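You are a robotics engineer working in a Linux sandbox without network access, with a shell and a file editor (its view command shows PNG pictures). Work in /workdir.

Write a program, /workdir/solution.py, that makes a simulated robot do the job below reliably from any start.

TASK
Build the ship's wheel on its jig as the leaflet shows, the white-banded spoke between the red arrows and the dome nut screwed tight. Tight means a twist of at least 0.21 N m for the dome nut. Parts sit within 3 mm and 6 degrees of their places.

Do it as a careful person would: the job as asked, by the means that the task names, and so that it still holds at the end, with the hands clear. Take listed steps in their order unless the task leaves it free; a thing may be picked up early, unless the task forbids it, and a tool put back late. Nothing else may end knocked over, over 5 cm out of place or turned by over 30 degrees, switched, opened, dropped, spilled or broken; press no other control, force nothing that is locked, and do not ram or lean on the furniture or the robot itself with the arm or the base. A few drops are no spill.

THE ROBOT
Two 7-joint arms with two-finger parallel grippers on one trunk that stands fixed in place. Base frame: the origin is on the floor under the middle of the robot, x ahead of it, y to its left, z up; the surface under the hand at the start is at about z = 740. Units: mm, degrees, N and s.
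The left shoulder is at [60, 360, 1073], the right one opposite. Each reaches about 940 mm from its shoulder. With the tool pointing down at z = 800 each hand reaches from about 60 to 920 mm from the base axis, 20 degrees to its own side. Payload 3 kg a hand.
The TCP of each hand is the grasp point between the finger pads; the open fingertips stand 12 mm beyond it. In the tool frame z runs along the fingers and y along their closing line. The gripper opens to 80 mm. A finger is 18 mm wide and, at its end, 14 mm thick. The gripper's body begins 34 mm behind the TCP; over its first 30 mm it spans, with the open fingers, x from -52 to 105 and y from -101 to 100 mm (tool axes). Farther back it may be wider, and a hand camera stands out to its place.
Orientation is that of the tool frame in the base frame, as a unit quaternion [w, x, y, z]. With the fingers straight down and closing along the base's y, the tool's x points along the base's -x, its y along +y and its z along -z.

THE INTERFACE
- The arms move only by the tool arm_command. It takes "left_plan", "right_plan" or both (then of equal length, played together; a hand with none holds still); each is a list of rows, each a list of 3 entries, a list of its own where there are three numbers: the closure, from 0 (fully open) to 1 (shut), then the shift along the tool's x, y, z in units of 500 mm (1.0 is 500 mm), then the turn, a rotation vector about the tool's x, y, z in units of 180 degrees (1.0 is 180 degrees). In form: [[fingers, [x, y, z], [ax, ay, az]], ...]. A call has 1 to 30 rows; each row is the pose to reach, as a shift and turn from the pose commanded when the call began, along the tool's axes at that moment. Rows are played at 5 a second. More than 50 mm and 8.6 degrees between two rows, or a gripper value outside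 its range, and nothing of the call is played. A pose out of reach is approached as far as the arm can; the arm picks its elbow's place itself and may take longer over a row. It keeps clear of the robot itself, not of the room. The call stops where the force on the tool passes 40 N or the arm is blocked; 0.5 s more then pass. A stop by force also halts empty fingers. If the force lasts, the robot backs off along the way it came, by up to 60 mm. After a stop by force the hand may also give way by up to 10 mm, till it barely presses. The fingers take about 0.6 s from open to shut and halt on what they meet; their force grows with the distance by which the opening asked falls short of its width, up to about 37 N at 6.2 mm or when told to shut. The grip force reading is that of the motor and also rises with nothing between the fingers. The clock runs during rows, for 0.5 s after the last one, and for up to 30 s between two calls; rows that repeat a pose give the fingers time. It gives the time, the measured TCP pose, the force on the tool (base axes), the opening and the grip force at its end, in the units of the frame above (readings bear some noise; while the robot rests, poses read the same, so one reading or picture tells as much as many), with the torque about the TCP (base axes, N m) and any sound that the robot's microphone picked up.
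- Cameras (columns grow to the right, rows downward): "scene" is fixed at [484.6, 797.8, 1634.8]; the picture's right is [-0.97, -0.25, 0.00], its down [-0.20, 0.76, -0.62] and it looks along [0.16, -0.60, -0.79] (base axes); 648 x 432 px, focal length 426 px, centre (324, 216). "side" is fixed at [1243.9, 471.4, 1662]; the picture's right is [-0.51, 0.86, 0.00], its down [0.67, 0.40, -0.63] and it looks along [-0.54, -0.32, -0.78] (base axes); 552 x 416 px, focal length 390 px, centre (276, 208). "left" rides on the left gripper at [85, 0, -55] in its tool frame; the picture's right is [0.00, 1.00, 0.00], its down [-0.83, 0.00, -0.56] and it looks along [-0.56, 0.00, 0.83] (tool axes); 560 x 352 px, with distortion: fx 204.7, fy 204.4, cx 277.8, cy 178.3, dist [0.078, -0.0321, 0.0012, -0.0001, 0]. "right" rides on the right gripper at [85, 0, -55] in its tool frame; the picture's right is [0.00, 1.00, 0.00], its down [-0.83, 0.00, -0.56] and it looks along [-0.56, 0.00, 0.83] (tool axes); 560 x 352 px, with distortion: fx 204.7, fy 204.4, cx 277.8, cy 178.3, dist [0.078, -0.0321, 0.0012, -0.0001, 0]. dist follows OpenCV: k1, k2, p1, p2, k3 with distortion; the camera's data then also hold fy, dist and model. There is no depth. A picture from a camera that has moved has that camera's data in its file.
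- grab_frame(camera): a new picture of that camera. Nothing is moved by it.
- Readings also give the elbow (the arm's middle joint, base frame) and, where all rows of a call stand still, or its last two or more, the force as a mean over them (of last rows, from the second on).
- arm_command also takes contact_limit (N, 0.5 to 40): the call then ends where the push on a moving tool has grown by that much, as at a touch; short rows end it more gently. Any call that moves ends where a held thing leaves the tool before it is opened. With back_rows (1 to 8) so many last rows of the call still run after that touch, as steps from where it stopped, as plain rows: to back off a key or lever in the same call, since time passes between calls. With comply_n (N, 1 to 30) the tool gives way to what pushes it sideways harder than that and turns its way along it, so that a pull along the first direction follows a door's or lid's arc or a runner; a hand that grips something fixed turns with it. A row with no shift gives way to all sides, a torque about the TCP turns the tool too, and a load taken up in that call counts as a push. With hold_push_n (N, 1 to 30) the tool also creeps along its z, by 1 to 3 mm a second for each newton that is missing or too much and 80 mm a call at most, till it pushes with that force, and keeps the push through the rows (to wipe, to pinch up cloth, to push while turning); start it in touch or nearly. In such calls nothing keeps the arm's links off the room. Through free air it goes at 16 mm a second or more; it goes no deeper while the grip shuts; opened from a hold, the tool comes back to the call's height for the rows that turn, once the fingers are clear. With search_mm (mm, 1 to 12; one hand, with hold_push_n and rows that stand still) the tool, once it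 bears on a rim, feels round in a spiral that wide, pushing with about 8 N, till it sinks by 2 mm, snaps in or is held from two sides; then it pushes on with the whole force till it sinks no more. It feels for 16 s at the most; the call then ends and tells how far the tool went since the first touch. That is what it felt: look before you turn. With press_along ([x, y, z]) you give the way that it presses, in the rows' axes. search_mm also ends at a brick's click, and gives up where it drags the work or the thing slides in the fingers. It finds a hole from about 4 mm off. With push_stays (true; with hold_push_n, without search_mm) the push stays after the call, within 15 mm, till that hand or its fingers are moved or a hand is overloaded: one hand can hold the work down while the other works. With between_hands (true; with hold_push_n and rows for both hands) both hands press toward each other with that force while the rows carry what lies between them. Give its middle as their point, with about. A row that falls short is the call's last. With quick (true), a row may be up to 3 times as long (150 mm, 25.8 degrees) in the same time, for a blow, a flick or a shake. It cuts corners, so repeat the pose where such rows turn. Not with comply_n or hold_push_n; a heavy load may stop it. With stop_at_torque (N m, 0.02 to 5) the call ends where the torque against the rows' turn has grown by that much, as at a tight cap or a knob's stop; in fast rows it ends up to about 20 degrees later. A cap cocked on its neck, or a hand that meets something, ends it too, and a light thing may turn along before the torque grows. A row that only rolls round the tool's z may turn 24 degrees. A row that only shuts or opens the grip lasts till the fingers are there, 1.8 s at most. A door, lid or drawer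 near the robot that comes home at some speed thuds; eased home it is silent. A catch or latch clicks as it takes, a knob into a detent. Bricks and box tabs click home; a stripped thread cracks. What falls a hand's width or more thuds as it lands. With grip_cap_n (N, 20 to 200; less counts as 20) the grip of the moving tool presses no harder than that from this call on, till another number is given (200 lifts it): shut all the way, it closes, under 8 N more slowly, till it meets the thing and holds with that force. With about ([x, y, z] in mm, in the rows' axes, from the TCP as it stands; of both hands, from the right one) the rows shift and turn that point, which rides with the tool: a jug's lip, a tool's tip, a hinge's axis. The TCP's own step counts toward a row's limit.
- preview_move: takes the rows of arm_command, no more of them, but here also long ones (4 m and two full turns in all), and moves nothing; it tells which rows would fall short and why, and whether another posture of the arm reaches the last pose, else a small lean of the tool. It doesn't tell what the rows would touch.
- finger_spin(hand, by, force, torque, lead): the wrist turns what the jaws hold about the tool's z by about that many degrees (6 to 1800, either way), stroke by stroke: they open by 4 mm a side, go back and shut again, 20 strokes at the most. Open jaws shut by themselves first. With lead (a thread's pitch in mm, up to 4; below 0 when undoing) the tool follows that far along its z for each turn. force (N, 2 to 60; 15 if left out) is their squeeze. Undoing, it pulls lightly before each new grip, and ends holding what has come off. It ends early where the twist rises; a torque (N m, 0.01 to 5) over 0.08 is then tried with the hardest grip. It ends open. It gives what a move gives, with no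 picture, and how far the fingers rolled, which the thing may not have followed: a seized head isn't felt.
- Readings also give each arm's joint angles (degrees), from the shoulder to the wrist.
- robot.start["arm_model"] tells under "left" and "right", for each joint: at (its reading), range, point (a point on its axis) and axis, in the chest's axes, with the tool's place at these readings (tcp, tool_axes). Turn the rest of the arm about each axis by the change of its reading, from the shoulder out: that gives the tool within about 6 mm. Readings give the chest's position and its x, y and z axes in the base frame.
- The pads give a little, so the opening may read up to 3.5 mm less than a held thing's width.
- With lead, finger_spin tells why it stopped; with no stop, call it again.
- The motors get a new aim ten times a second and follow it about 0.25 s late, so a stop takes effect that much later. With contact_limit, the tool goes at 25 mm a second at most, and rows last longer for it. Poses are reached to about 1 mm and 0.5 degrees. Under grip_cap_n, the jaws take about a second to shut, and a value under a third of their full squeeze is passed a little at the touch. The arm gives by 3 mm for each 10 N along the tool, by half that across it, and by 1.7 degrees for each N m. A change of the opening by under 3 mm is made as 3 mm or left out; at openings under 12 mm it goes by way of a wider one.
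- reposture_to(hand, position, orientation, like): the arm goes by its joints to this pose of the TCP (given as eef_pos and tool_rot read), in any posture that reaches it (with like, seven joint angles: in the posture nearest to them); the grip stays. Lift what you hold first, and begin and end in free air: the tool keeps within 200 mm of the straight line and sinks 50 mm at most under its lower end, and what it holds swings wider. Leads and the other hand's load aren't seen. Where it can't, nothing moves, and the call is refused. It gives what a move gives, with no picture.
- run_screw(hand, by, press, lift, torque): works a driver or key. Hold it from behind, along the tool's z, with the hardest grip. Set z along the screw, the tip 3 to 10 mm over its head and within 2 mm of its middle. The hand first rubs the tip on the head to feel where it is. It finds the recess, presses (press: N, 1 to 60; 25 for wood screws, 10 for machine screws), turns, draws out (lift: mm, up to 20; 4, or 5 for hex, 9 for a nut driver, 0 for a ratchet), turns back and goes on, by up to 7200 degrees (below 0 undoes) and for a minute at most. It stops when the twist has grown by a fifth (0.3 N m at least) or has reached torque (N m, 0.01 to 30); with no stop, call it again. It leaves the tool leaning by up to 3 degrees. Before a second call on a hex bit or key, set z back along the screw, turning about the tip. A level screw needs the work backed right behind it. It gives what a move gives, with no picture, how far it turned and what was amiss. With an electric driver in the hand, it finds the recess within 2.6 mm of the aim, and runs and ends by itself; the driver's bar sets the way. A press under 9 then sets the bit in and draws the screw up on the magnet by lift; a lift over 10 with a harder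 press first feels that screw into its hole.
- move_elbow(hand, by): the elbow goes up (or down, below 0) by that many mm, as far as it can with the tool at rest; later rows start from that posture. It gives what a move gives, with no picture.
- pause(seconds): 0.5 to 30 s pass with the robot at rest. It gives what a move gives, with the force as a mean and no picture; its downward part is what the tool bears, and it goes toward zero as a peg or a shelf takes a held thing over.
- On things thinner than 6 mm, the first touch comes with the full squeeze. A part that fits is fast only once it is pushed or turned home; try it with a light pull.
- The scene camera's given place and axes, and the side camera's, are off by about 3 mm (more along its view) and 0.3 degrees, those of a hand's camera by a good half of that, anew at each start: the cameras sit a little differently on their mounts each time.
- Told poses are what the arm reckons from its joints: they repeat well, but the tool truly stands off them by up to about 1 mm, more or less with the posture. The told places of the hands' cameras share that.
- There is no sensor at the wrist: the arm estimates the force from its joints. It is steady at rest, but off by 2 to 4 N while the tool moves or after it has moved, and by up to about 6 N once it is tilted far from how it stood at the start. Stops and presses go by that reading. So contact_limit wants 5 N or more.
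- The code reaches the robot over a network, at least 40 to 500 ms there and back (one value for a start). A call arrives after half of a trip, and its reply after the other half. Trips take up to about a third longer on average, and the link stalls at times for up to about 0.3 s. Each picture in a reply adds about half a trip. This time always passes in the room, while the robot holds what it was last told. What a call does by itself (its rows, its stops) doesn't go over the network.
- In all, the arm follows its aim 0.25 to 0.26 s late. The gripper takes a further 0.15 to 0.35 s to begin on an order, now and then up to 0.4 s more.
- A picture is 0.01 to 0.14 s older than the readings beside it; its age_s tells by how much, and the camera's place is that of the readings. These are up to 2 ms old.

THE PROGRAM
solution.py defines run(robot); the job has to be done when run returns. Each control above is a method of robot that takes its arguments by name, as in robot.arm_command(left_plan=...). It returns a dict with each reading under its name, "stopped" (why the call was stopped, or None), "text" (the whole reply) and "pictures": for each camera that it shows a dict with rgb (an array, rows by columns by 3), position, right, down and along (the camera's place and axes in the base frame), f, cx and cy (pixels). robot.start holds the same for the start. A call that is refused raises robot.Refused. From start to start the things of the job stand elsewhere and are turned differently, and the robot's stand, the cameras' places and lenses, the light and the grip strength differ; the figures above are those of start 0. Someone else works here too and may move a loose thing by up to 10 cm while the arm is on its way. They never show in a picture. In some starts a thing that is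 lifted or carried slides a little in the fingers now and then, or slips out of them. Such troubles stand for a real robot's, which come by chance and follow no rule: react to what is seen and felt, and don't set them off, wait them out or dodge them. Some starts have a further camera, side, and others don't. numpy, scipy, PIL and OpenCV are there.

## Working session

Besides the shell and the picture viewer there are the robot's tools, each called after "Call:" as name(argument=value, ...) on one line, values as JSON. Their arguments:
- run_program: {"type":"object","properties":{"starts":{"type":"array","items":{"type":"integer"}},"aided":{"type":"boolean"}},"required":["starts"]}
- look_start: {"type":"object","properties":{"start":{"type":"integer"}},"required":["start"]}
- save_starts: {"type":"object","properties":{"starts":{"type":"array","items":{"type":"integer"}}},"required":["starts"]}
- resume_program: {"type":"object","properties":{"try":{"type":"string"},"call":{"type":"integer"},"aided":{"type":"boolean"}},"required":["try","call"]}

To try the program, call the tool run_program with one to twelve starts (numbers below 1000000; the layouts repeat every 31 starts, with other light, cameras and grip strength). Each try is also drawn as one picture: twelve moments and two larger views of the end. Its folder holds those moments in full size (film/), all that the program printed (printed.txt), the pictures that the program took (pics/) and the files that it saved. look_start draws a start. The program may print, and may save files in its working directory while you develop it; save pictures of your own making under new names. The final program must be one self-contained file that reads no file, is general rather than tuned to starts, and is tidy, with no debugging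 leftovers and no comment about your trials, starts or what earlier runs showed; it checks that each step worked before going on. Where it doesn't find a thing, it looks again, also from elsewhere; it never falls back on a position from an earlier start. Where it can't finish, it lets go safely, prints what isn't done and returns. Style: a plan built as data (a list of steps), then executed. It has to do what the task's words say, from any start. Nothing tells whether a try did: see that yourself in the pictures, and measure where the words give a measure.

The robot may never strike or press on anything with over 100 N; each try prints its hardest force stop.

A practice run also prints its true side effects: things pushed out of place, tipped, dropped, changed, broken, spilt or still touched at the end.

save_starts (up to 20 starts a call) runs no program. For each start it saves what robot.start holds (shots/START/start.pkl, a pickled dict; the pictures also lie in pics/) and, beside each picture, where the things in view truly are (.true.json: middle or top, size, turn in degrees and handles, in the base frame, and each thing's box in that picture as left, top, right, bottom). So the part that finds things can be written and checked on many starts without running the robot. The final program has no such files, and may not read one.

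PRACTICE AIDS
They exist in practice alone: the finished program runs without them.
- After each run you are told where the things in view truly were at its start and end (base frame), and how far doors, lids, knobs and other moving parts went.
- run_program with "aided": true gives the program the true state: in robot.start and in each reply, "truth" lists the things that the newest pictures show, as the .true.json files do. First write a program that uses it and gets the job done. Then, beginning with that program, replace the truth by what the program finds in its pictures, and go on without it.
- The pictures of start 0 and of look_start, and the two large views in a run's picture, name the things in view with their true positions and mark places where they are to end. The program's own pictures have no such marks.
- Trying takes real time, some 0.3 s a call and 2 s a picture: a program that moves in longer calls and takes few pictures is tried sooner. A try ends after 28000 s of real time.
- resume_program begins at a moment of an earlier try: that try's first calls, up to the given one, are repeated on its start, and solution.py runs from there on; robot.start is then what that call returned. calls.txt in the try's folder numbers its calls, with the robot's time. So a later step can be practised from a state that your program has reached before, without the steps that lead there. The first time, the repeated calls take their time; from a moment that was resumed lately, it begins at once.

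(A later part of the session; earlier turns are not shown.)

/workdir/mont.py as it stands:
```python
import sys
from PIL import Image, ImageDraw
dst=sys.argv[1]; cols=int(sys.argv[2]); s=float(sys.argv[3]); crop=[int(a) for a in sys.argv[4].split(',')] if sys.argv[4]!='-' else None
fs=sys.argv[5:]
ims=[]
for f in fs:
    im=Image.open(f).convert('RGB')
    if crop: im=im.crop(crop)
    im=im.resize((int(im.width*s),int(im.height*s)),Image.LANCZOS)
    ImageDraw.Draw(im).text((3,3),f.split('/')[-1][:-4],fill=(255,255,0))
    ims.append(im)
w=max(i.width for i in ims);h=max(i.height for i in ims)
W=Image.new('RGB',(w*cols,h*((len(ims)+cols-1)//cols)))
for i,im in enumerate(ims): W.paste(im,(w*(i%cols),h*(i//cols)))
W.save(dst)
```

Call:
run_program(starts=[55,56,57,58,59,60,61,45])

```text
start 55: the program ran to its end; ended at 1384 s after 646 calls; force stops 0; side effects: none; picture: runs/049_start55/film.png
truly, at the start (base frame, mm): wheel hub middle [797.0, -178.0, 758.0], turned 122.0 degrees; wheel spoke middle [730.0, 414.0, 751.0], turned 90.0 degrees; rim segment middle [493.0, -154.0, 750.0], turned -42.0 degrees; wheel spoke middle [591.0, 390.0, 751.0], turned -89.0 degrees; rim segment middle [499.0, -265.0, 750.0], turned 2.0 degrees; king spoke middle [639.0, 414.0, 751.0], turned 90.0 degrees; rim segment middle [578.0, -176.0, 750.0], turned 3.0 degrees; wheel spoke middle [847.0, 330.0, 751.0], turned 104.0 degrees; rim segment middle [576.0, -341.0, 750.0], turned 11.0 degrees; wheel spoke middle [494.0, 391.0, 751.0], turned -80.0 degrees; rim segment middle [639.0, -153.0, 750.0], turned 6.0 degrees; wheel spoke middle [681.0, 394.0, 751.0], turned -91.0 degrees; rim segment middle [700.0, -299.0, 750.0], turned -13.0 degrees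; wheel spoke middle [781.0, 330.0, 751.0], turned -93.0 degrees; rim segment middle [702.0, -150.0, 750.0], turned -5.0 degrees; wheel spoke middle [548.0, 414.0, 751.0], turned 90.0 degrees
truly, at the end (base frame, mm): wheel hub middle [685.0, 70.0, 770.0], turned -180.0 degrees; wheel spoke middle [684.0, 174.0, 763.0], turned 90.0 degrees; rim segment middle [729.0, -38.0, 762.0], turned -67.0 degrees; wheel spoke middle [581.0, 70.0, 763.0], turned -180.0 degrees; rim segment middle [640.0, 178.0, 762.0], turned 113.0 degrees; king spoke middle [789.0, 70.0, 763.0], turned 0.0 degrees; rim segment middle [729.0, 179.0, 762.0], turned 69.0 degrees; wheel spoke middle [612.0, 143.0, 763.0], turned 135.0 degrees; rim segment middle [577.0, 25.0, 762.0], turned -157.0 degrees; wheel spoke middle [685.0, -33.0, 763.0], turned -90.0 degrees; rim segment middle [793.0, 116.0, 762.0], turned 23.0 degrees; wheel spoke middle [612.0, -3.0, 763.0], turned -135.0 degrees; rim segment middle [640.0, -38.0, 762.0], turned -113.0 degrees; wheel spoke middle [758.0, -3.0, 763.0], turned -45.0 degrees; rim segment middle [794.0, 25.0, 762.0], turned -24.0 degrees; wheel spoke middle [758.0, 144.0, 763.0], turned 45.0 degrees
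seat the white-banded spoke at 0 degrees: forced drop
seat the spoke at 270 degrees: forced drop
seat the spoke at 225 degrees: forced drop
seat the spoke at 225 degrees: forced drop
seat the spoke at 315 degrees: forced drop
seat the segment at 202.5 degrees: forced drop
seat the cap: forced drop
seat the cap: forced drop

start 56: the program ran to its end; ended at 1102 s after 526 calls; force stops 0; side effects: none; picture: runs/049_start56/film.png
truly, at the start (base frame, mm): wheel hub middle [591.0, -202.0, 758.0], turned 177.0 degrees; wheel spoke middle [585.0, 400.0, 751.0], turned 88.0 degrees; rim segment middle [487.0, -330.0, 750.0], turned -1.0 degrees; wheel spoke middle [450.0, 387.0, 751.0], turned -89.0 degrees; rim segment middle [357.0, -268.0, 750.0], turned 98.0 degrees; king spoke middle [492.0, 402.0, 751.0], turned 90.0 degrees; rim segment middle [389.0, -189.0, 750.0], turned 26.0 degrees; wheel spoke middle [736.0, 436.0, 751.0], turned 107.0 degrees; rim segment middle [617.0, -412.0, 750.0], turned -14.0 degrees; wheel spoke middle [350.0, 334.0, 751.0], turned -94.0 degrees; rim segment middle [698.0, -186.0, 750.0], turned 81.0 degrees; wheel spoke middle [537.0, 394.0, 751.0], turned -93.0 degrees; rim segment middle [543.0, -312.0, 750.0], turned 0.0 degrees; wheel spoke middle [649.0, 402.0, 751.0], turned -86.0 degrees; rim segment middle [482.0, -202.0, 750.0], turned 8.0 degrees; wheel spoke middle [395.0, 455.0, 751.0], turned 89.0 degrees
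truly, at the end (base frame, mm): wheel hub middle [535.0, 70.0, 770.0], turned -180.0 degrees; wheel spoke middle [608.0, 142.0, 763.0], turned 45.0 degrees; rim segment middle [580.0, 177.0, 762.0], turned 66.0 degrees; wheel spoke middle [461.0, -3.0, 763.0], turned -135.0 degrees; rim segment middle [427.0, 25.0, 762.0], turned -157.0 degrees; king spoke middle [638.0, 69.0, 763.0], turned 0.0 degrees; rim segment middle [490.0, -38.0, 762.0], turned -113.0 degrees; wheel spoke middle [608.0, -4.0, 763.0], turned -45.0 degrees; rim segment middle [579.0, -39.0, 762.0], turned -68.0 degrees; wheel spoke middle [535.0, -34.0, 763.0], turned -90.0 degrees; rim segment middle [426.0, 114.0, 762.0], turned 158.0 degrees; wheel spoke middle [431.0, 69.0, 763.0], turned 180.0 degrees; rim segment middle [643.0, 114.0, 762.0], turned 22.0 degrees; wheel spoke middle [461.0, 143.0, 763.0], turned 135.0 degrees; rim segment middle [489.0, 178.0, 762.0], turned 113.0 degrees; wheel spoke middle [535.0, 173.0, 763.0], turned 90.0 degrees
seat the white-banded spoke at 0 degrees: forced drop
seat the white-banded spoke at 0 degrees: the fingers did not get hold of the white-banded spoke
seat the white-banded spoke at 0 degrees: the fingers did not get hold of the white-banded spoke
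seat the spoke at 180 degrees: forced drop
seat the segment at 22.5 degrees: forced drop
seat the segment at 22.5 degrees: forced drop

start 57: the program ran to its end; ended at 1391 s after 649 calls; force stops 0; side effects: none; picture: runs/049_start57/film.png
truly, at the start (base frame, mm): wheel hub middle [724.0, -128.0, 758.0], turned -5.0 degrees; wheel spoke middle [736.0, 476.0, 751.0], turned 89.0 degrees; rim segment middle [490.0, -111.0, 750.0], turned 6.0 degrees; wheel spoke middle [590.0, 420.0, 751.0], turned -89.0 degrees; rim segment middle [508.0, -269.0, 750.0], turned -58.0 degrees; king spoke middle [640.0, 501.0, 751.0], turned 88.0 degrees; rim segment middle [552.0, -164.0, 750.0], turned -6.0 degrees; wheel spoke middle [853.0, 481.0, 751.0], turned 94.0 degrees; rim segment middle [628.0, -381.0, 750.0], turned -80.0 degrees; wheel spoke middle [498.0, 390.0, 751.0], turned -92.0 degrees; rim segment middle [628.0, -92.0, 750.0], turned -19.0 degrees; wheel spoke middle [688.0, 418.0, 751.0], turned -87.0 degrees; rim segment middle [825.0, -175.0, 750.0], turned 166.0 degrees; wheel spoke middle [776.0, 439.0, 751.0], turned -90.0 degrees; rim segment middle [617.0, -298.0, 750.0], turned 122.0 degrees; wheel spoke middle [547.0, 430.0, 751.0], turned 89.0 degrees
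truly, at the end (base frame, mm): wheel hub middle [685.0, 120.0, 770.0], turned 0.0 degrees; wheel spoke middle [758.0, 194.0, 763.0], turned 45.0 degrees; rim segment middle [729.0, 229.0, 762.0], turned 68.0 degrees; wheel spoke middle [612.0, 193.0, 763.0], turned 135.0 degrees; rim segment middle [640.0, 12.0, 762.0], turned -112.0 degrees; king spoke middle [789.0, 120.0, 763.0], turned 0.0 degrees; rim segment middle [793.0, 166.0, 762.0], turned 23.0 degrees; wheel spoke middle [758.0, 46.0, 763.0], turned -45.0 degrees; rim segment middle [730.0, 12.0, 762.0], turned -68.0 degrees; wheel spoke middle [582.0, 120.0, 763.0], turned -180.0 degrees; rim segment middle [793.0, 76.0, 762.0], turned -23.0 degrees; wheel spoke middle [685.0, 17.0, 763.0], turned -90.0 degrees; rim segment middle [577.0, 75.0, 762.0], turned -157.0 degrees; wheel spoke middle [612.0, 47.0, 763.0], turned -135.0 degrees; rim segment middle [577.0, 164.0, 762.0], turned 157.0 degrees; wheel spoke middle [685.0, 223.0, 763.0], turned 90.0 degrees
seat the spoke at 135 degrees: forced drop
seat the spoke at 225 degrees: forced drop
seat the spoke at 315 degrees: forced drop
seat the spoke at 315 degrees: forced drop
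seat the segment at 22.5 degrees: forced drop
seat the segment at 292.5 degrees: forced drop
seat the segment at 292.5 degrees: forced drop

start 58: the program ran to its end; ended at 1455 s after 702 calls; force stops 0; side effects: none; picture: runs/049_start58/film.png
truly, at the start (base frame, mm): wheel hub middle [846.0, -92.0, 758.0], turned -88.0 degrees; wheel spoke middle [727.0, 467.0, 751.0], turned 94.0 degrees; rim segment middle [566.0, -122.0, 750.0], turned -159.0 degrees; wheel spoke middle [593.0, 435.0, 751.0], turned -90.0 degrees; rim segment middle [505.0, -218.0, 750.0], turned 103.0 degrees; king spoke middle [638.0, 428.0, 751.0], turned 93.0 degrees; rim segment middle [488.0, 80.0, 750.0], turned 155.0 degrees; wheel spoke middle [823.0, 444.0, 751.0], turned 85.0 degrees; rim segment middle [480.0, -100.0, 750.0], turned -163.0 degrees; wheel spoke middle [502.0, 415.0, 751.0], turned -87.0 degrees; rim segment middle [632.0, -126.0, 750.0], turned -1.0 degrees; wheel spoke middle [684.0, 435.0, 751.0], turned -90.0 degrees; rim segment middle [583.0, -253.0, 750.0], turned 180.0 degrees; wheel spoke middle [776.0, 410.0, 751.0], turned -91.0 degrees; rim segment middle [747.0, -149.0, 750.0], turned -143.0 degrees; wheel spoke middle [551.0, 445.0, 751.0], turned 90.0 degrees
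truly, at the end (base frame, mm): wheel hub middle [685.0, 120.0, 770.0], turned -90.0 degrees; wheel spoke middle [612.0, 192.0, 763.0], turned 135.0 degrees; rim segment middle [731.0, 228.0, 762.0], turned 67.0 degrees; wheel spoke middle [582.0, 119.0, 763.0], turned -180.0 degrees; rim segment middle [577.0, 164.0, 762.0], turned 158.0 degrees; king spoke middle [788.0, 120.0, 763.0], turned 0.0 degrees; rim segment middle [578.0, 75.0, 762.0], turned -158.0 degrees; wheel spoke middle [759.0, 193.0, 763.0], turned 45.0 degrees; rim segment middle [793.0, 75.0, 762.0], turned -23.0 degrees; wheel spoke middle [685.0, 17.0, 763.0], turned -90.0 degrees; rim segment middle [793.0, 165.0, 762.0], turned 22.0 degrees; wheel spoke middle [612.0, 47.0, 763.0], turned -135.0 degrees; rim segment middle [640.0, 12.0, 762.0], turned -112.0 degrees; wheel spoke middle [758.0, 47.0, 763.0], turned -45.0 degrees; rim segment middle [729.0, 13.0, 762.0], turned -68.0 degrees; wheel spoke middle [686.0, 223.0, 763.0], turned 90.0 degrees
seat the white-banded spoke at 0 degrees: forced drop
seat the white-banded spoke at 0 degrees: forced drop
seat the spoke at 90 degrees: forced drop
seat the spoke at 90 degrees: forced drop
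seat the spoke at 180 degrees: forced drop
seat the spoke at 180 degrees: forced drop
seat the spoke at 270 degrees: forced drop
seat the spoke at 135 degrees: forced drop
seat the spoke at 135 degrees: forced drop
seat the segment at 337.5 degrees: forced drop
seat the cap: forced drop
seat the cap: forced drop

start 59: the program ran to its end; ended at 1119 s after 525 calls; force stops 0; side effects: none; picture: runs/049_start59/film.png
truly, at the start (base frame, mm): wheel hub middle [688.0, -155.0, 758.0], turned -90.0 degrees; wheel spoke middle [530.0, 464.0, 751.0], turned 90.0 degrees; rim segment middle [326.0, -130.0, 750.0], turned -31.0 degrees; wheel spoke middle [397.0, 450.0, 751.0], turned -91.0 degrees; rim segment middle [506.0, -386.0, 750.0], turned 138.0 degrees; king spoke middle [440.0, 453.0, 751.0], turned 90.0 degrees; rim segment middle [407.0, -375.0, 750.0], turned -123.0 degrees; wheel spoke middle [655.0, 503.0, 751.0], turned 86.0 degrees; rim segment middle [349.0, -289.0, 750.0], turned -80.0 degrees; wheel spoke middle [305.0, 453.0, 751.0], turned -86.0 degrees; rim segment middle [395.0, -133.0, 750.0], turned -4.0 degrees; wheel spoke middle [481.0, 451.0, 751.0], turned -92.0 degrees; rim segment middle [433.0, -271.0, 750.0], turned 7.0 degrees; wheel spoke middle [596.0, 481.0, 751.0], turned -97.0 degrees; rim segment middle [584.0, -138.0, 750.0], turned -13.0 degrees; wheel spoke middle [348.0, 464.0, 751.0], turned 90.0 degrees
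truly, at the end (base frame, mm): wheel hub middle [485.0, 120.0, 770.0], turned -90.0 degrees; wheel spoke middle [485.0, 224.0, 763.0], turned 90.0 degrees; rim segment middle [529.0, 228.0, 762.0], turned 68.0 degrees; wheel spoke middle [382.0, 120.0, 763.0], turned 180.0 degrees; rim segment middle [377.0, 75.0, 762.0], turned -157.0 degrees; king spoke middle [589.0, 120.0, 763.0], turned 0.0 degrees; rim segment middle [440.0, 12.0, 762.0], turned -113.0 degrees; wheel spoke middle [558.0, 193.0, 763.0], turned 45.0 degrees; rim segment middle [530.0, 12.0, 762.0], turned -67.0 degrees; wheel spoke middle [412.0, 193.0, 763.0], turned 135.0 degrees; rim segment middle [378.0, 165.0, 762.0], turned 157.0 degrees; wheel spoke middle [412.0, 47.0, 763.0], turned -135.0 degrees; rim segment middle [593.0, 74.0, 762.0], turned -23.0 degrees; wheel spoke middle [485.0, 16.0, 763.0], turned -90.0 degrees; rim segment middle [440.0, 228.0, 762.0], turned 113.0 degrees; wheel spoke middle [558.0, 47.0, 763.0], turned -45.0 degrees
seat the spoke at 315 degrees: forced drop
seat the spoke at 315 degrees: forced drop
seat the segment at 67.5 degrees: forced drop
seat the segment at 337.5 degrees: forced drop
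seat the segment at 337.5 degrees: forced drop

start 60: the program ran to its end; ended at 1073 s after 393 calls; force stops 0; side effects: none; picture: runs/049_start60/film.png
truly, at the start (base frame, mm): wheel hub middle [684.0, -86.0, 758.0], turned 84.0 degrees; wheel spoke middle [578.0, 446.0, 751.0], turned 89.0 degrees; rim segment middle [352.0, -195.0, 750.0], turned -10.0 degrees; wheel spoke middle [443.0, 402.0, 751.0], turned -87.0 degrees; rim segment middle [354.0, -315.0, 750.0], turned -13.0 degrees; king spoke middle [494.0, 408.0, 751.0], turned 88.0 degrees; rim segment middle [462.0, -219.0, 750.0], turned -120.0 degrees; wheel spoke middle [722.0, 363.0, 751.0], turned 93.0 degrees; rim segment middle [549.0, -332.0, 750.0], turned 20.0 degrees; wheel spoke middle [352.0, 430.0, 751.0], turned -95.0 degrees; rim segment middle [642.0, -397.0, 750.0], turned -49.0 degrees; wheel spoke middle [535.0, 409.0, 751.0], turned -91.0 degrees; rim segment middle [432.0, -318.0, 750.0], turned 0.0 degrees; wheel spoke middle [663.0, 324.0, 751.0], turned -87.0 degrees; rim segment middle [554.0, -218.0, 750.0], turned 9.0 degrees; wheel spoke middle [397.0, 414.0, 751.0], turned 90.0 degrees
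truly, at the end (base frame, mm): wheel hub middle [535.0, 70.0, 770.0], turned 89.0 degrees; wheel spoke middle [608.0, 143.0, 763.0], turned 45.0 degrees; rim segment middle [352.0, -195.0, 750.0], turned -10.0 degrees; wheel spoke middle [463.0, -2.0, 763.0], turned -134.0 degrees; rim segment middle [354.0, -315.0, 750.0], turned -13.0 degrees; king spoke middle [638.0, 70.0, 763.0], turned 0.0 degrees; rim segment middle [470.0, -207.0, 750.0], turned -154.0 degrees; wheel spoke middle [608.0, -3.0, 763.0], turned -45.0 degrees; rim segment middle [549.0, -332.0, 750.0], turned 20.0 degrees; wheel spoke middle [462.0, 143.0, 763.0], turned 136.0 degrees; rim segment middle [642.0, -397.0, 750.0], turned -49.0 degrees; wheel spoke middle [432.0, 71.0, 763.0], turned -180.0 degrees; rim segment middle [453.0, 43.0, 762.0], turned 95.0 degrees; wheel spoke middle [535.0, -34.0, 763.0], turned -90.0 degrees; rim segment middle [643.0, 114.0, 762.0], turned 22.0 degrees; wheel spoke middle [535.0, 173.0, 763.0], turned 90.0 degrees
seat the white-banded spoke at 0 degrees: the white-banded spoke slipped out of the fingers
seat the spoke at 45 degrees: the spoke slipped out of the fingers
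seat the segment at 112.5 degrees: the segment slipped out of the fingers
seat the segment at 112.5 degrees: forced drop
seat the segment at 112.5 degrees: there is no way to take the segment
seat the segment at 112.5 degrees: there is no way to take the segment
seat the segment at 112.5 degrees: there is no way to take the segment
seat the segment at 112.5 degrees: there is no way to take the segment
seat the segment at 112.5 degrees: there is no way to take the segment
seat the segment at 112.5 degrees: there is no way to take the segment
seat the segment at 112.5 degrees: there is no way to take the segment
seat the segment at 112.5 degrees: there is no way to take the segment
seat the segment at 112.5 degrees: there is no way to take the segment
seat the segment at 112.5 degrees: there is no way to take the segment
seat the segment at 112.5 degrees: there is no way to take the segment
seat the segment at 112.5 degrees: there is no way to take the segment
seat the segment at 112.5 degrees: there is no way to take the segment
seat the segment at 112.5 degrees: there is no way to take the segment
seat the segment at 112.5 degrees: there is no way to take the segment
seat the segment at 112.5 degrees: there is no way to take the segment
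seat the segment at 112.5 degrees: there is no way to take the segment
seat the segment at 112.5 degrees: there is no way to take the segment
not done: seat the segment at 112.5 degrees
not done: seat the segment at 202.5 degrees
not done: seat the segment at 292.5 degrees
not done: seat the segment at 67.5 degrees
not done: seat the segment at 157.5 degrees
not done: seat the segment at 247.5 degrees
not done: seat the segment at 337.5 degrees
not done: check the wheel
not done: seat the cap
not done: start the dome nut
not done: tighten the dome nut
not done: check the wheel

start 61: the program ran to its end; ended at 1076 s after 386 calls; force stops 1, the hardest at 40 N; side effects: none; picture: runs/049_start61/film.png
truly, at the start (base frame, mm): wheel hub middle [708.0, -92.0, 758.0], turned 114.0 degrees; wheel spoke middle [625.0, 430.0, 751.0], turned 88.0 degrees; rim segment middle [400.0, -157.0, 750.0], turned 12.0 degrees; wheel spoke middle [493.0, 436.0, 751.0], turned -90.0 degrees; rim segment middle [406.0, -300.0, 750.0], turned -4.0 degrees; king spoke middle [537.0, 463.0, 751.0], turned 94.0 degrees; rim segment middle [471.0, -122.0, 750.0], turned 2.0 degrees; wheel spoke middle [759.0, 438.0, 751.0], turned 85.0 degrees; rim segment middle [512.0, -265.0, 750.0], turned -6.0 degrees; wheel spoke middle [389.0, 433.0, 751.0], turned -88.0 degrees; rim segment middle [533.0, -133.0, 750.0], turned 10.0 degrees; wheel spoke middle [584.0, 436.0, 751.0], turned -90.0 degrees; rim segment middle [611.0, -381.0, 750.0], turned -68.0 degrees; wheel spoke middle [689.0, 378.0, 751.0], turned -102.0 degrees; rim segment middle [606.0, -156.0, 750.0], turned 158.0 degrees; wheel spoke middle [452.0, 416.0, 751.0], turned 88.0 degrees
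truly, at the end (base frame, mm): wheel hub middle [585.0, 120.0, 770.0], turned 90.0 degrees; wheel spoke middle [625.0, 430.0, 751.0], turned 88.0 degrees; rim segment middle [400.0, -157.0, 750.0], turned 12.0 degrees; wheel spoke middle [493.0, 436.0, 751.0], turned -90.0 degrees; rim segment middle [406.0, -300.0, 750.0], turned -4.0 degrees; king spoke middle [543.0, 445.0, 751.0], turned 93.0 degrees; rim segment middle [471.0, -122.0, 750.0], turned 2.0 degrees; wheel spoke middle [759.0, 438.0, 751.0], turned 85.0 degrees; rim segment middle [512.0, -265.0, 750.0], turned -6.0 degrees; wheel spoke middle [389.0, 433.0, 751.0], turned -88.0 degrees; rim segment middle [533.0, -133.0, 750.0], turned 10.0 degrees; wheel spoke middle [584.0, 436.0, 751.0], turned -89.0 degrees; rim segment middle [611.0, -381.0, 750.0], turned -68.0 degrees; wheel spoke middle [689.0, 378.0, 751.0], turned -102.0 degrees; rim segment middle [606.0, -156.0, 750.0], turned 158.0 degrees; wheel spoke middle [452.0, 416.0, 751.0], turned 88.0 degrees
seat the white-banded spoke at 0 degrees: forced drop
seat the white-banded spoke at 0 degrees: the fingers did not get hold of the white-banded spoke
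seat the white-banded spoke at 0 degrees: the fingers did not get hold of the white-banded spoke
seat the white-banded spoke at 0 degrees: the fingers did not get hold of the white-banded spoke
seat the white-banded spoke at 0 degrees: the fingers did not get hold of the white-banded spoke
seat the white-banded spoke at 0 degrees: the fingers did not get hold of the white-banded spoke
seat the white-banded spoke at 0 degrees: the fingers did not get hold of the white-banded spoke
seat the white-banded spoke at 0 degrees: the fingers did not get hold of the white-banded spoke
seat the white-banded spoke at 0 degrees: the fingers did not get hold of the white-banded spoke
seat the white-banded spoke at 0 degrees: the fingers did not get hold of the white-banded spoke
seat the white-banded spoke at 0 degrees: the fingers did not get hold of the white-banded spoke
seat the white-banded spoke at 0 degrees: the fingers did not get hold of the white-banded spoke
seat the white-banded spoke at 0 degrees: the fingers did not get hold of the white-banded spoke
seat the white-banded spoke at 0 degrees: the fingers did not get hold of the white-banded spoke
seat the white-banded spoke at 0 degrees: the fingers did not get hold of the white-banded spoke
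seat the white-banded spoke at 0 degrees: the fingers did not get hold of the white-banded spoke
seat the white-banded spoke at 0 degrees: the fingers did not get hold of the white-banded spoke
seat the white-banded spoke at 0 degrees: forced drop
not done: seat the white-banded spoke at 0 degrees
not done: seat the spoke at 90 degrees
not done: seat the spoke at 180 degrees
not done: seat the spoke at 270 degrees
not done: seat the spoke at 45 degrees
not done: seat the spoke at 135 degrees
not done: seat the spoke at 225 degrees
not done: seat the spoke at 315 degrees
not done: seat the segment at 22.5 degrees
not done: seat the segment at 112.5 degrees
not done: seat the segment at 202.5 degrees
not done: seat the segment at 292.5 degrees
not done: seat the segment at 67.5 degrees
not done: seat the segment at 157.5 degrees
not done: seat the segment at 247.5 degrees
not done: seat the segment at 337.5 degrees
not done: check the wheel
not done: seat the cap
not done: start the dome nut
not done: tighten the dome nut
not done: check the wheel

start 45: the program ran to its end; ended at 1146 s after 533 calls; force stops 0; side effects: none; picture: runs/049_start45/film.png
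truly, at the start (base frame, mm): wheel hub middle [831.0, -135.0, 758.0], turned 176.0 degrees; wheel spoke middle [733.0, 392.0, 751.0], turned 88.0 degrees; rim segment middle [507.0, -236.0, 750.0], turned 23.0 degrees; wheel spoke middle [588.0, 377.0, 751.0], turned -90.0 degrees; rim segment middle [509.0, -334.0, 750.0], turned 126.0 degrees; king spoke middle [641.0, 421.0, 751.0], turned 86.0 degrees; rim segment middle [686.0, -212.0, 750.0], turned -13.0 degrees; wheel spoke middle [867.0, 375.0, 751.0], turned 57.0 degrees; rim segment middle [571.0, -417.0, 750.0], turned 79.0 degrees; wheel spoke middle [486.0, 381.0, 751.0], turned -88.0 degrees; rim segment middle [620.0, -159.0, 750.0], turned -9.0 degrees; wheel spoke middle [693.0, 387.0, 751.0], turned -90.0 degrees; rim segment middle [645.0, -313.0, 750.0], turned 3.0 degrees; wheel spoke middle [775.0, 385.0, 751.0], turned -90.0 degrees; rim segment middle [775.0, -259.0, 750.0], turned 61.0 degrees; wheel spoke middle [541.0, 350.0, 751.0], turned 96.0 degrees
truly, at the end (base frame, mm): wheel hub middle [685.0, 70.0, 770.0], turned 180.0 degrees; wheel spoke middle [686.0, 173.0, 763.0], turned 90.0 degrees; rim segment middle [507.0, -236.0, 750.0], turned 23.0 degrees; wheel spoke middle [685.0, -34.0, 763.0], turned -90.0 degrees; rim segment middle [590.0, -148.0, 750.0], turned 171.0 degrees; king spoke middle [788.0, 69.0, 763.0], turned 0.0 degrees; rim segment middle [792.0, 113.0, 762.0], turned 22.0 degrees; wheel spoke middle [757.0, -2.0, 763.0], turned -45.0 degrees; rim segment middle [544.0, -33.0, 769.0], turned -173.0 degrees; wheel spoke middle [612.0, 143.0, 763.0], turned 135.0 degrees; rim segment middle [621.0, -159.0, 750.0], turned -9.0 degrees; wheel spoke middle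 [582.0, 70.0, 763.0], turned 180.0 degrees; rim segment middle [645.0, -313.0, 750.0], turned 3.0 degrees; wheel spoke middle [611.0, -3.0, 766.0], turned -133.0 degrees; rim segment middle [641.0, 177.0, 762.0], turned 112.0 degrees; wheel spoke middle [758.0, 142.0, 763.0], turned 45.0 degrees
seat the spoke at 270 degrees: forced drop
seat the spoke at 270 degrees: forced drop
seat the spoke at 135 degrees: the spoke is no longer where it was
seat the spoke at 135 degrees: forced drop
seat the spoke at 225 degrees: forced drop
seat the spoke at 225 degrees: forced drop
seat the segment at 202.5 degrees: forced drop
seat the segment at 202.5 degrees: forced drop
seat the spoke at 225 degrees: there is no way to take the segment
seat the spoke at 225 degrees: there is no way to take the segment
seat the spoke at 225 degrees: there is no way to take the segment
seat the spoke at 225 degrees: there is no way to take the segment
seat the spoke at 225 degrees: there is no way to take the segment
seat the spoke at 225 degrees: there is no way to take the segment
seat the spoke at 225 degrees: there is no way to take the segment
seat the spoke at 225 degrees: there is no way to take the segment
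seat the spoke at 225 degrees: there is no way to take the segment
seat the spoke at 225 degrees: there is no way to take the segment
seat the spoke at 225 degrees: there is no way to take the segment
seat the spoke at 225 degrees: there is no way to take the segment
seat the spoke at 225 degrees: there is no way to take the segment
seat the spoke at 225 degrees: there is no way to take the segment
seat the spoke at 225 degrees: there is no way to take the segment
not done: seat the spoke at 225 degrees
not done: seat the segment at 202.5 degrees
not done: seat the segment at 292.5 degrees
not done: seat the segment at 67.5 degrees
not done: seat the segment at 157.5 degrees
not done: seat the segment at 247.5 degrees
not done: seat the segment at 337.5 degrees
not done: check the wheel
not done: seat the cap
not done: start the dome nut
not done: tighten the dome nut
not done: check the wheel
```

```bash
cd /workdir && ./R 049 | sed -E 's/\?(spo|seg|whi|dom|cap|hub)\([^)]* t0 [^)]*\)/ok/g; s/drop\([^)]*\) ok/D/g' | cut -c1-900; grep -c "detail" runs/049*/log.txt | tr '\n' ' '; grep -B2 "TURNED" runs/049*/log.txt | grep -E "TURNED" | grep -v "hub" | cut -c6-100 | head -30
```

```text
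== 049_start45 |s270 + drop(r175,z38) ?spo(531,251,756 t96 0.89) relayl64 + D |s135 !spoke is no longer where it was + ok + D |s225 + drop(r115,z44) ?spo(586,203,770 t43 0.89) relayl28 + ok + drop(r162,z44) ?spo(506,140,764 t10 0.91) MOVED spoke ?spo(564,70,764 t6 0.90) |s180 relayl5 + ok slid |g112.5 slid |g202.5 + D + drop(r119,z43) ?seg(541,-31,766 t55 0.87) MOVED spoke ?spo(599,-12,764 t6 0.84) |s225 !there is no way to take the segment + ?seg(541,-31,767 t53 0.80) !there is no way to take the segment + ?seg(541,-31,767 t53 0.82) !there is no way to take the segment + ?seg(541,-31,767 t54 0.81) !there is no way to take the segment + ?seg(541,-31,767 t53 0.81) !there is no way to take the segment + ?seg(541,-31,767 t54 0.79) !there is no way to take the segment + ?seg(541,-31,767 t53 0.81) !there is no way to take the segment + ?seg(541,-31,767 t53 0.80) !there is no way to take the s
== 049_start55 |s0 + drop(r95,z38) ?whi(706,194,766 t68 0.84) relayl57 + ok |s270 relayr2 + ok + D |s225 + drop(r95,z44) ?spo(622,105,781 t45 0.85) relayl34 + ok + drop(r119,z57) ?spo(580,26,766 t9 0.88) |s315 + drop(r119,z57) ?spo(757,35,769 t46 0.89) relayl45 + ok |g202.5 + D |g67.5 B |cap + D + D |nut F0.9 |check END []
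== 049_start56 |s0 + D !fingers did not get hold of the white-banded  + ok !fingers did not get hold of the white-banded  + ok relayl14 + ok |s180 + D |g22.5 + D + D |nut F1.0 |check END []
== 049_start57 |s135 relayl26 + D |s225 relayl4 + ok MOVED segment ok + drop(r115,z44) ?spo(590,249,768 t56 0.86) MOVED spoke ?spo(599,204,764 t6 0.84) |s135 relayl34 + ok slid |s315 + drop(r309,z29) ?spo(824,459,751 t89 0.86) relayl162 + ?spo(620,460,750 t88 0.89) relayl54 + drop(r345,z34) ?spo(626,456,751 t93 0.85) relayl54 + ok |g22.5 + D |g292.5 + D + D |check END []
== 049_start58 |s0 + D + D |s90 + D relayl10 + drop(r323,z30) ?spo(639,365,753 t3 0.90) relayl2 + ok |s180 relayr3 + ok + D + drop(r119,z57) ?spo(525,198,756 t45 0.86) relayl40 + ok |s270 + D |s135 + D + D |g67.5 B |g337.5 + D |cap + D + drop(r70,z63) ?cap(747,-47,747 t11 0.88) |check END []
== 049_start59 |s315 + drop(r257,z29) ?spo(410,429,750 t90 0.84) relayl50 + ok + D |g67.5 + D |g337.5 + drop(r119,z43) ?seg(588,13,781 t17 0.81) + drop(r148,z47) ?seg(644,27,756 t10 0.84) |nut F0.5 |check END []
== 049_start60 |s0 !SLIP + drop(r160,z38) ?whi(517,273,752 t9 0.87) |s45 !SLIP + D |g22.5 B |g112.5 !SLIP + D + D !there is no way to take the segment + ok !there is no way to take the segment + ok !there is no way to take the segment + ok !there is no way to take the segment + ok !there is no way to take the segment + ok !there is no way to take the segment + ok !there is no way to take the segment + ok !there is no way to take the segment + ok !there is no way to take the segment + ok !there is no way to take the segment + ok !there is no way to take the segment + ok !there is no way to take the segment + ok !there is no way to take the segment + ok !there is no way to take the segment + ok !there is no way to take the segment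 + ok !there is no way to take the segment + ok !there is no way to take the segment + ok !there is no way to take the segment END ['seat the segment at 112.5 deg
== 049_start61 |s0 + drop(r119,z75) ?whi(655,176,762 t89 0.83) relayl57 !fingers did not get hold of the white-banded  + ?whi(655,176,762 t89 0.88) relayr67 !fingers did not get hold of the white-banded  + ?whi(655,176,762 t89 0.88) relayl57 !fingers did not get hold of the white-banded  + ?whi(655,176,762 t89 0.88) relayr70 !fingers did not get hold of the white-banded  + ?whi(655,176,762 t89 0.88) relayl81 !fingers did not get hold of the white-banded  + ?whi(655,176,762 t89 0.88) relayl87 !fingers did not get hold of the white-banded  + ?whi(655,176,762 t89 0.88) relayr97 !fingers did not get hold of the white-banded  + ?whi(655,176,762 t89 0.88) relayr99 !fingers did not get hold of the white-banded  + ?whi(655,176,762 t89 0.87) relayl111 !fingers did not get hold of the white-banded  + ?whi(655,176,762 t89 0.88) relayl117 !fingers did not get hold of the white-banded  + ?whi(655,176
runs/049_start45/log.txt:117 runs/049_start55/log.txt:80 runs/049_start56/log.txt:64 runs/049_start57/log.txt:72 runs/049_start58/log.txt:103 runs/049_start59/log.txt:57 runs/049_start60/log.txt:122 runs/049_start61/log.txt:89 
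```

```bash
cd /workdir && awk '/FORCED/{f=1} f' runs/049_start61/log.txt | grep -E "^ way|^ inspect|detail|^ down|^ gap|cmd.* [0-9]+ \{\} [a-z]|^ search" | head -24 | cut -c1-190; echo; grep -E "^ search" runs/049_start60/log.txt | tail -1; grep -E "^ search" runs/049_start45/log.txt | tail -2; grep -h "TURNED" runs/049*/log.txt | grep -v hub | wc -l
```

```text
 search white-banded spoke [703.79 121.11] [655.08 176.8  762.71  89.61  -0.33  -0.31] 0.83
   detail white-banded spoke [0.85 0.76] 
   detail white-banded spoke [0.85 0.77] 
   detail hub [0.85 0.33] 
 way left 57 ('relay', array([540., 420.]), 12, array([  0.,  16.,  13.,  98.,  98., -45.]), 29.8) [655.07 176.8 ] lean 40 [ 93.  58. -61.] [ 105.   72. -186.]
 inspect [ 0.53 -0.62  0.85  0.   -0.   -0.04] 0.86
   detail white-banded spoke [0.86 0.73] 
 way left 57 ('relay', array([540., 420.]), 12, array([  0.,  16.,  13.,  98.,  98., -45.]), 29.8) [655.6  175.94] lean 40 [ 92.  58. -61.] [ 105.   72. -186.]
 down stopped in row 8 (left hand): the force on the tool changed by as much as was asked; the commanded pose now lies on the row's line, as far along as the tool got [ 3.76  0.08 -3.53  0.3
 search white-banded spoke [655.6  175.94] [655.09 176.83 762.86  89.67  -0.28  -0.37] 0.88
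   detail white-banded spoke [0.9 0.8] 
   detail white-banded spoke [0.9 0.8] 
   detail hub [0.9  0.36] 
 way right 67 ('relay', array([ 720., -140.]), 6, array([  0.,  16.,  13.,  98., -98.,  45.]), 29.8) [655.09 176.82] lean 40 [ 78.  21. -70.] [ 90.  40. -79.]
 inspect [-0.42  0.38 -0.5  -0.   -0.    0.2 ] 0.83
   detail white-banded spoke [0.85 0.75] 
 way right 67 ('relay', array([ 720., -140.]), 6, array([  0.,  16.,  13.,  98., -98.,  45.]), 29.8) [654.67 177.33] lean 40 [ 78.  21. -70.] [ 90.  40. -80.]
 down stopped in row 8 (right hand): the force on the tool changed by as much as was asked; the commanded pose now lies on the row's line, as far along as the tool got [-3.98 -0.98 -4.36 -0.
 search white-banded spoke [654.67 177.33] [655.32 176.76 762.79 -89.97   0.49  -0.54] 0.88
   detail white-banded spoke [0.88 0.79] 
   detail white-banded spoke [0.88 0.79] 
   detail hub [0.86 0.42] 
 way left 57 ('relay', array([540., 460.]), 6, array([  -0.,  -15.,   15., -101.,  101.,   42.]), 29.8) [655.32 176.85] lean 45 [112.  27.  81.] [ 103.   73. -191.]
 inspect [ 1.16  0.6  -0.36 -0.   -0.    0.23] 0.89

 search segment [452.73  45.23] [452.68  45.12 762.     0.     0.    94.83] 0.88
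 search segment [542.02 -31.42] [ 541.94  -31.44  767.21   81.04   -9.33 -158.86] 0.81
 search segment [541.95 -31.43] [ 541.98  -31.38  767.35   80.45   -9.68 -159.11] 0.82
0
```

```bash
cd /workdir && for s in 45 60 61; do ls runs/049_start$s/pics/*.png | sort -t/ -k4 -n | tail -$([ $s = 61 ] && echo 14 || echo 2) | head -2; done > /tmp/fs; cat /tmp/fs | tr '\n' ' '; python3 mont.py /tmp/m1.png 2 1.2 - $(cat /tmp/fs)
```

```text
runs/049_start45/pics/587_right.png runs/049_start45/pics/589_right.png runs/049_start60/pics/443_left.png runs/049_start60/pics/445_left.png runs/049_start61/pics/360_left.png runs/049_start61/pics/365_right.png 
```

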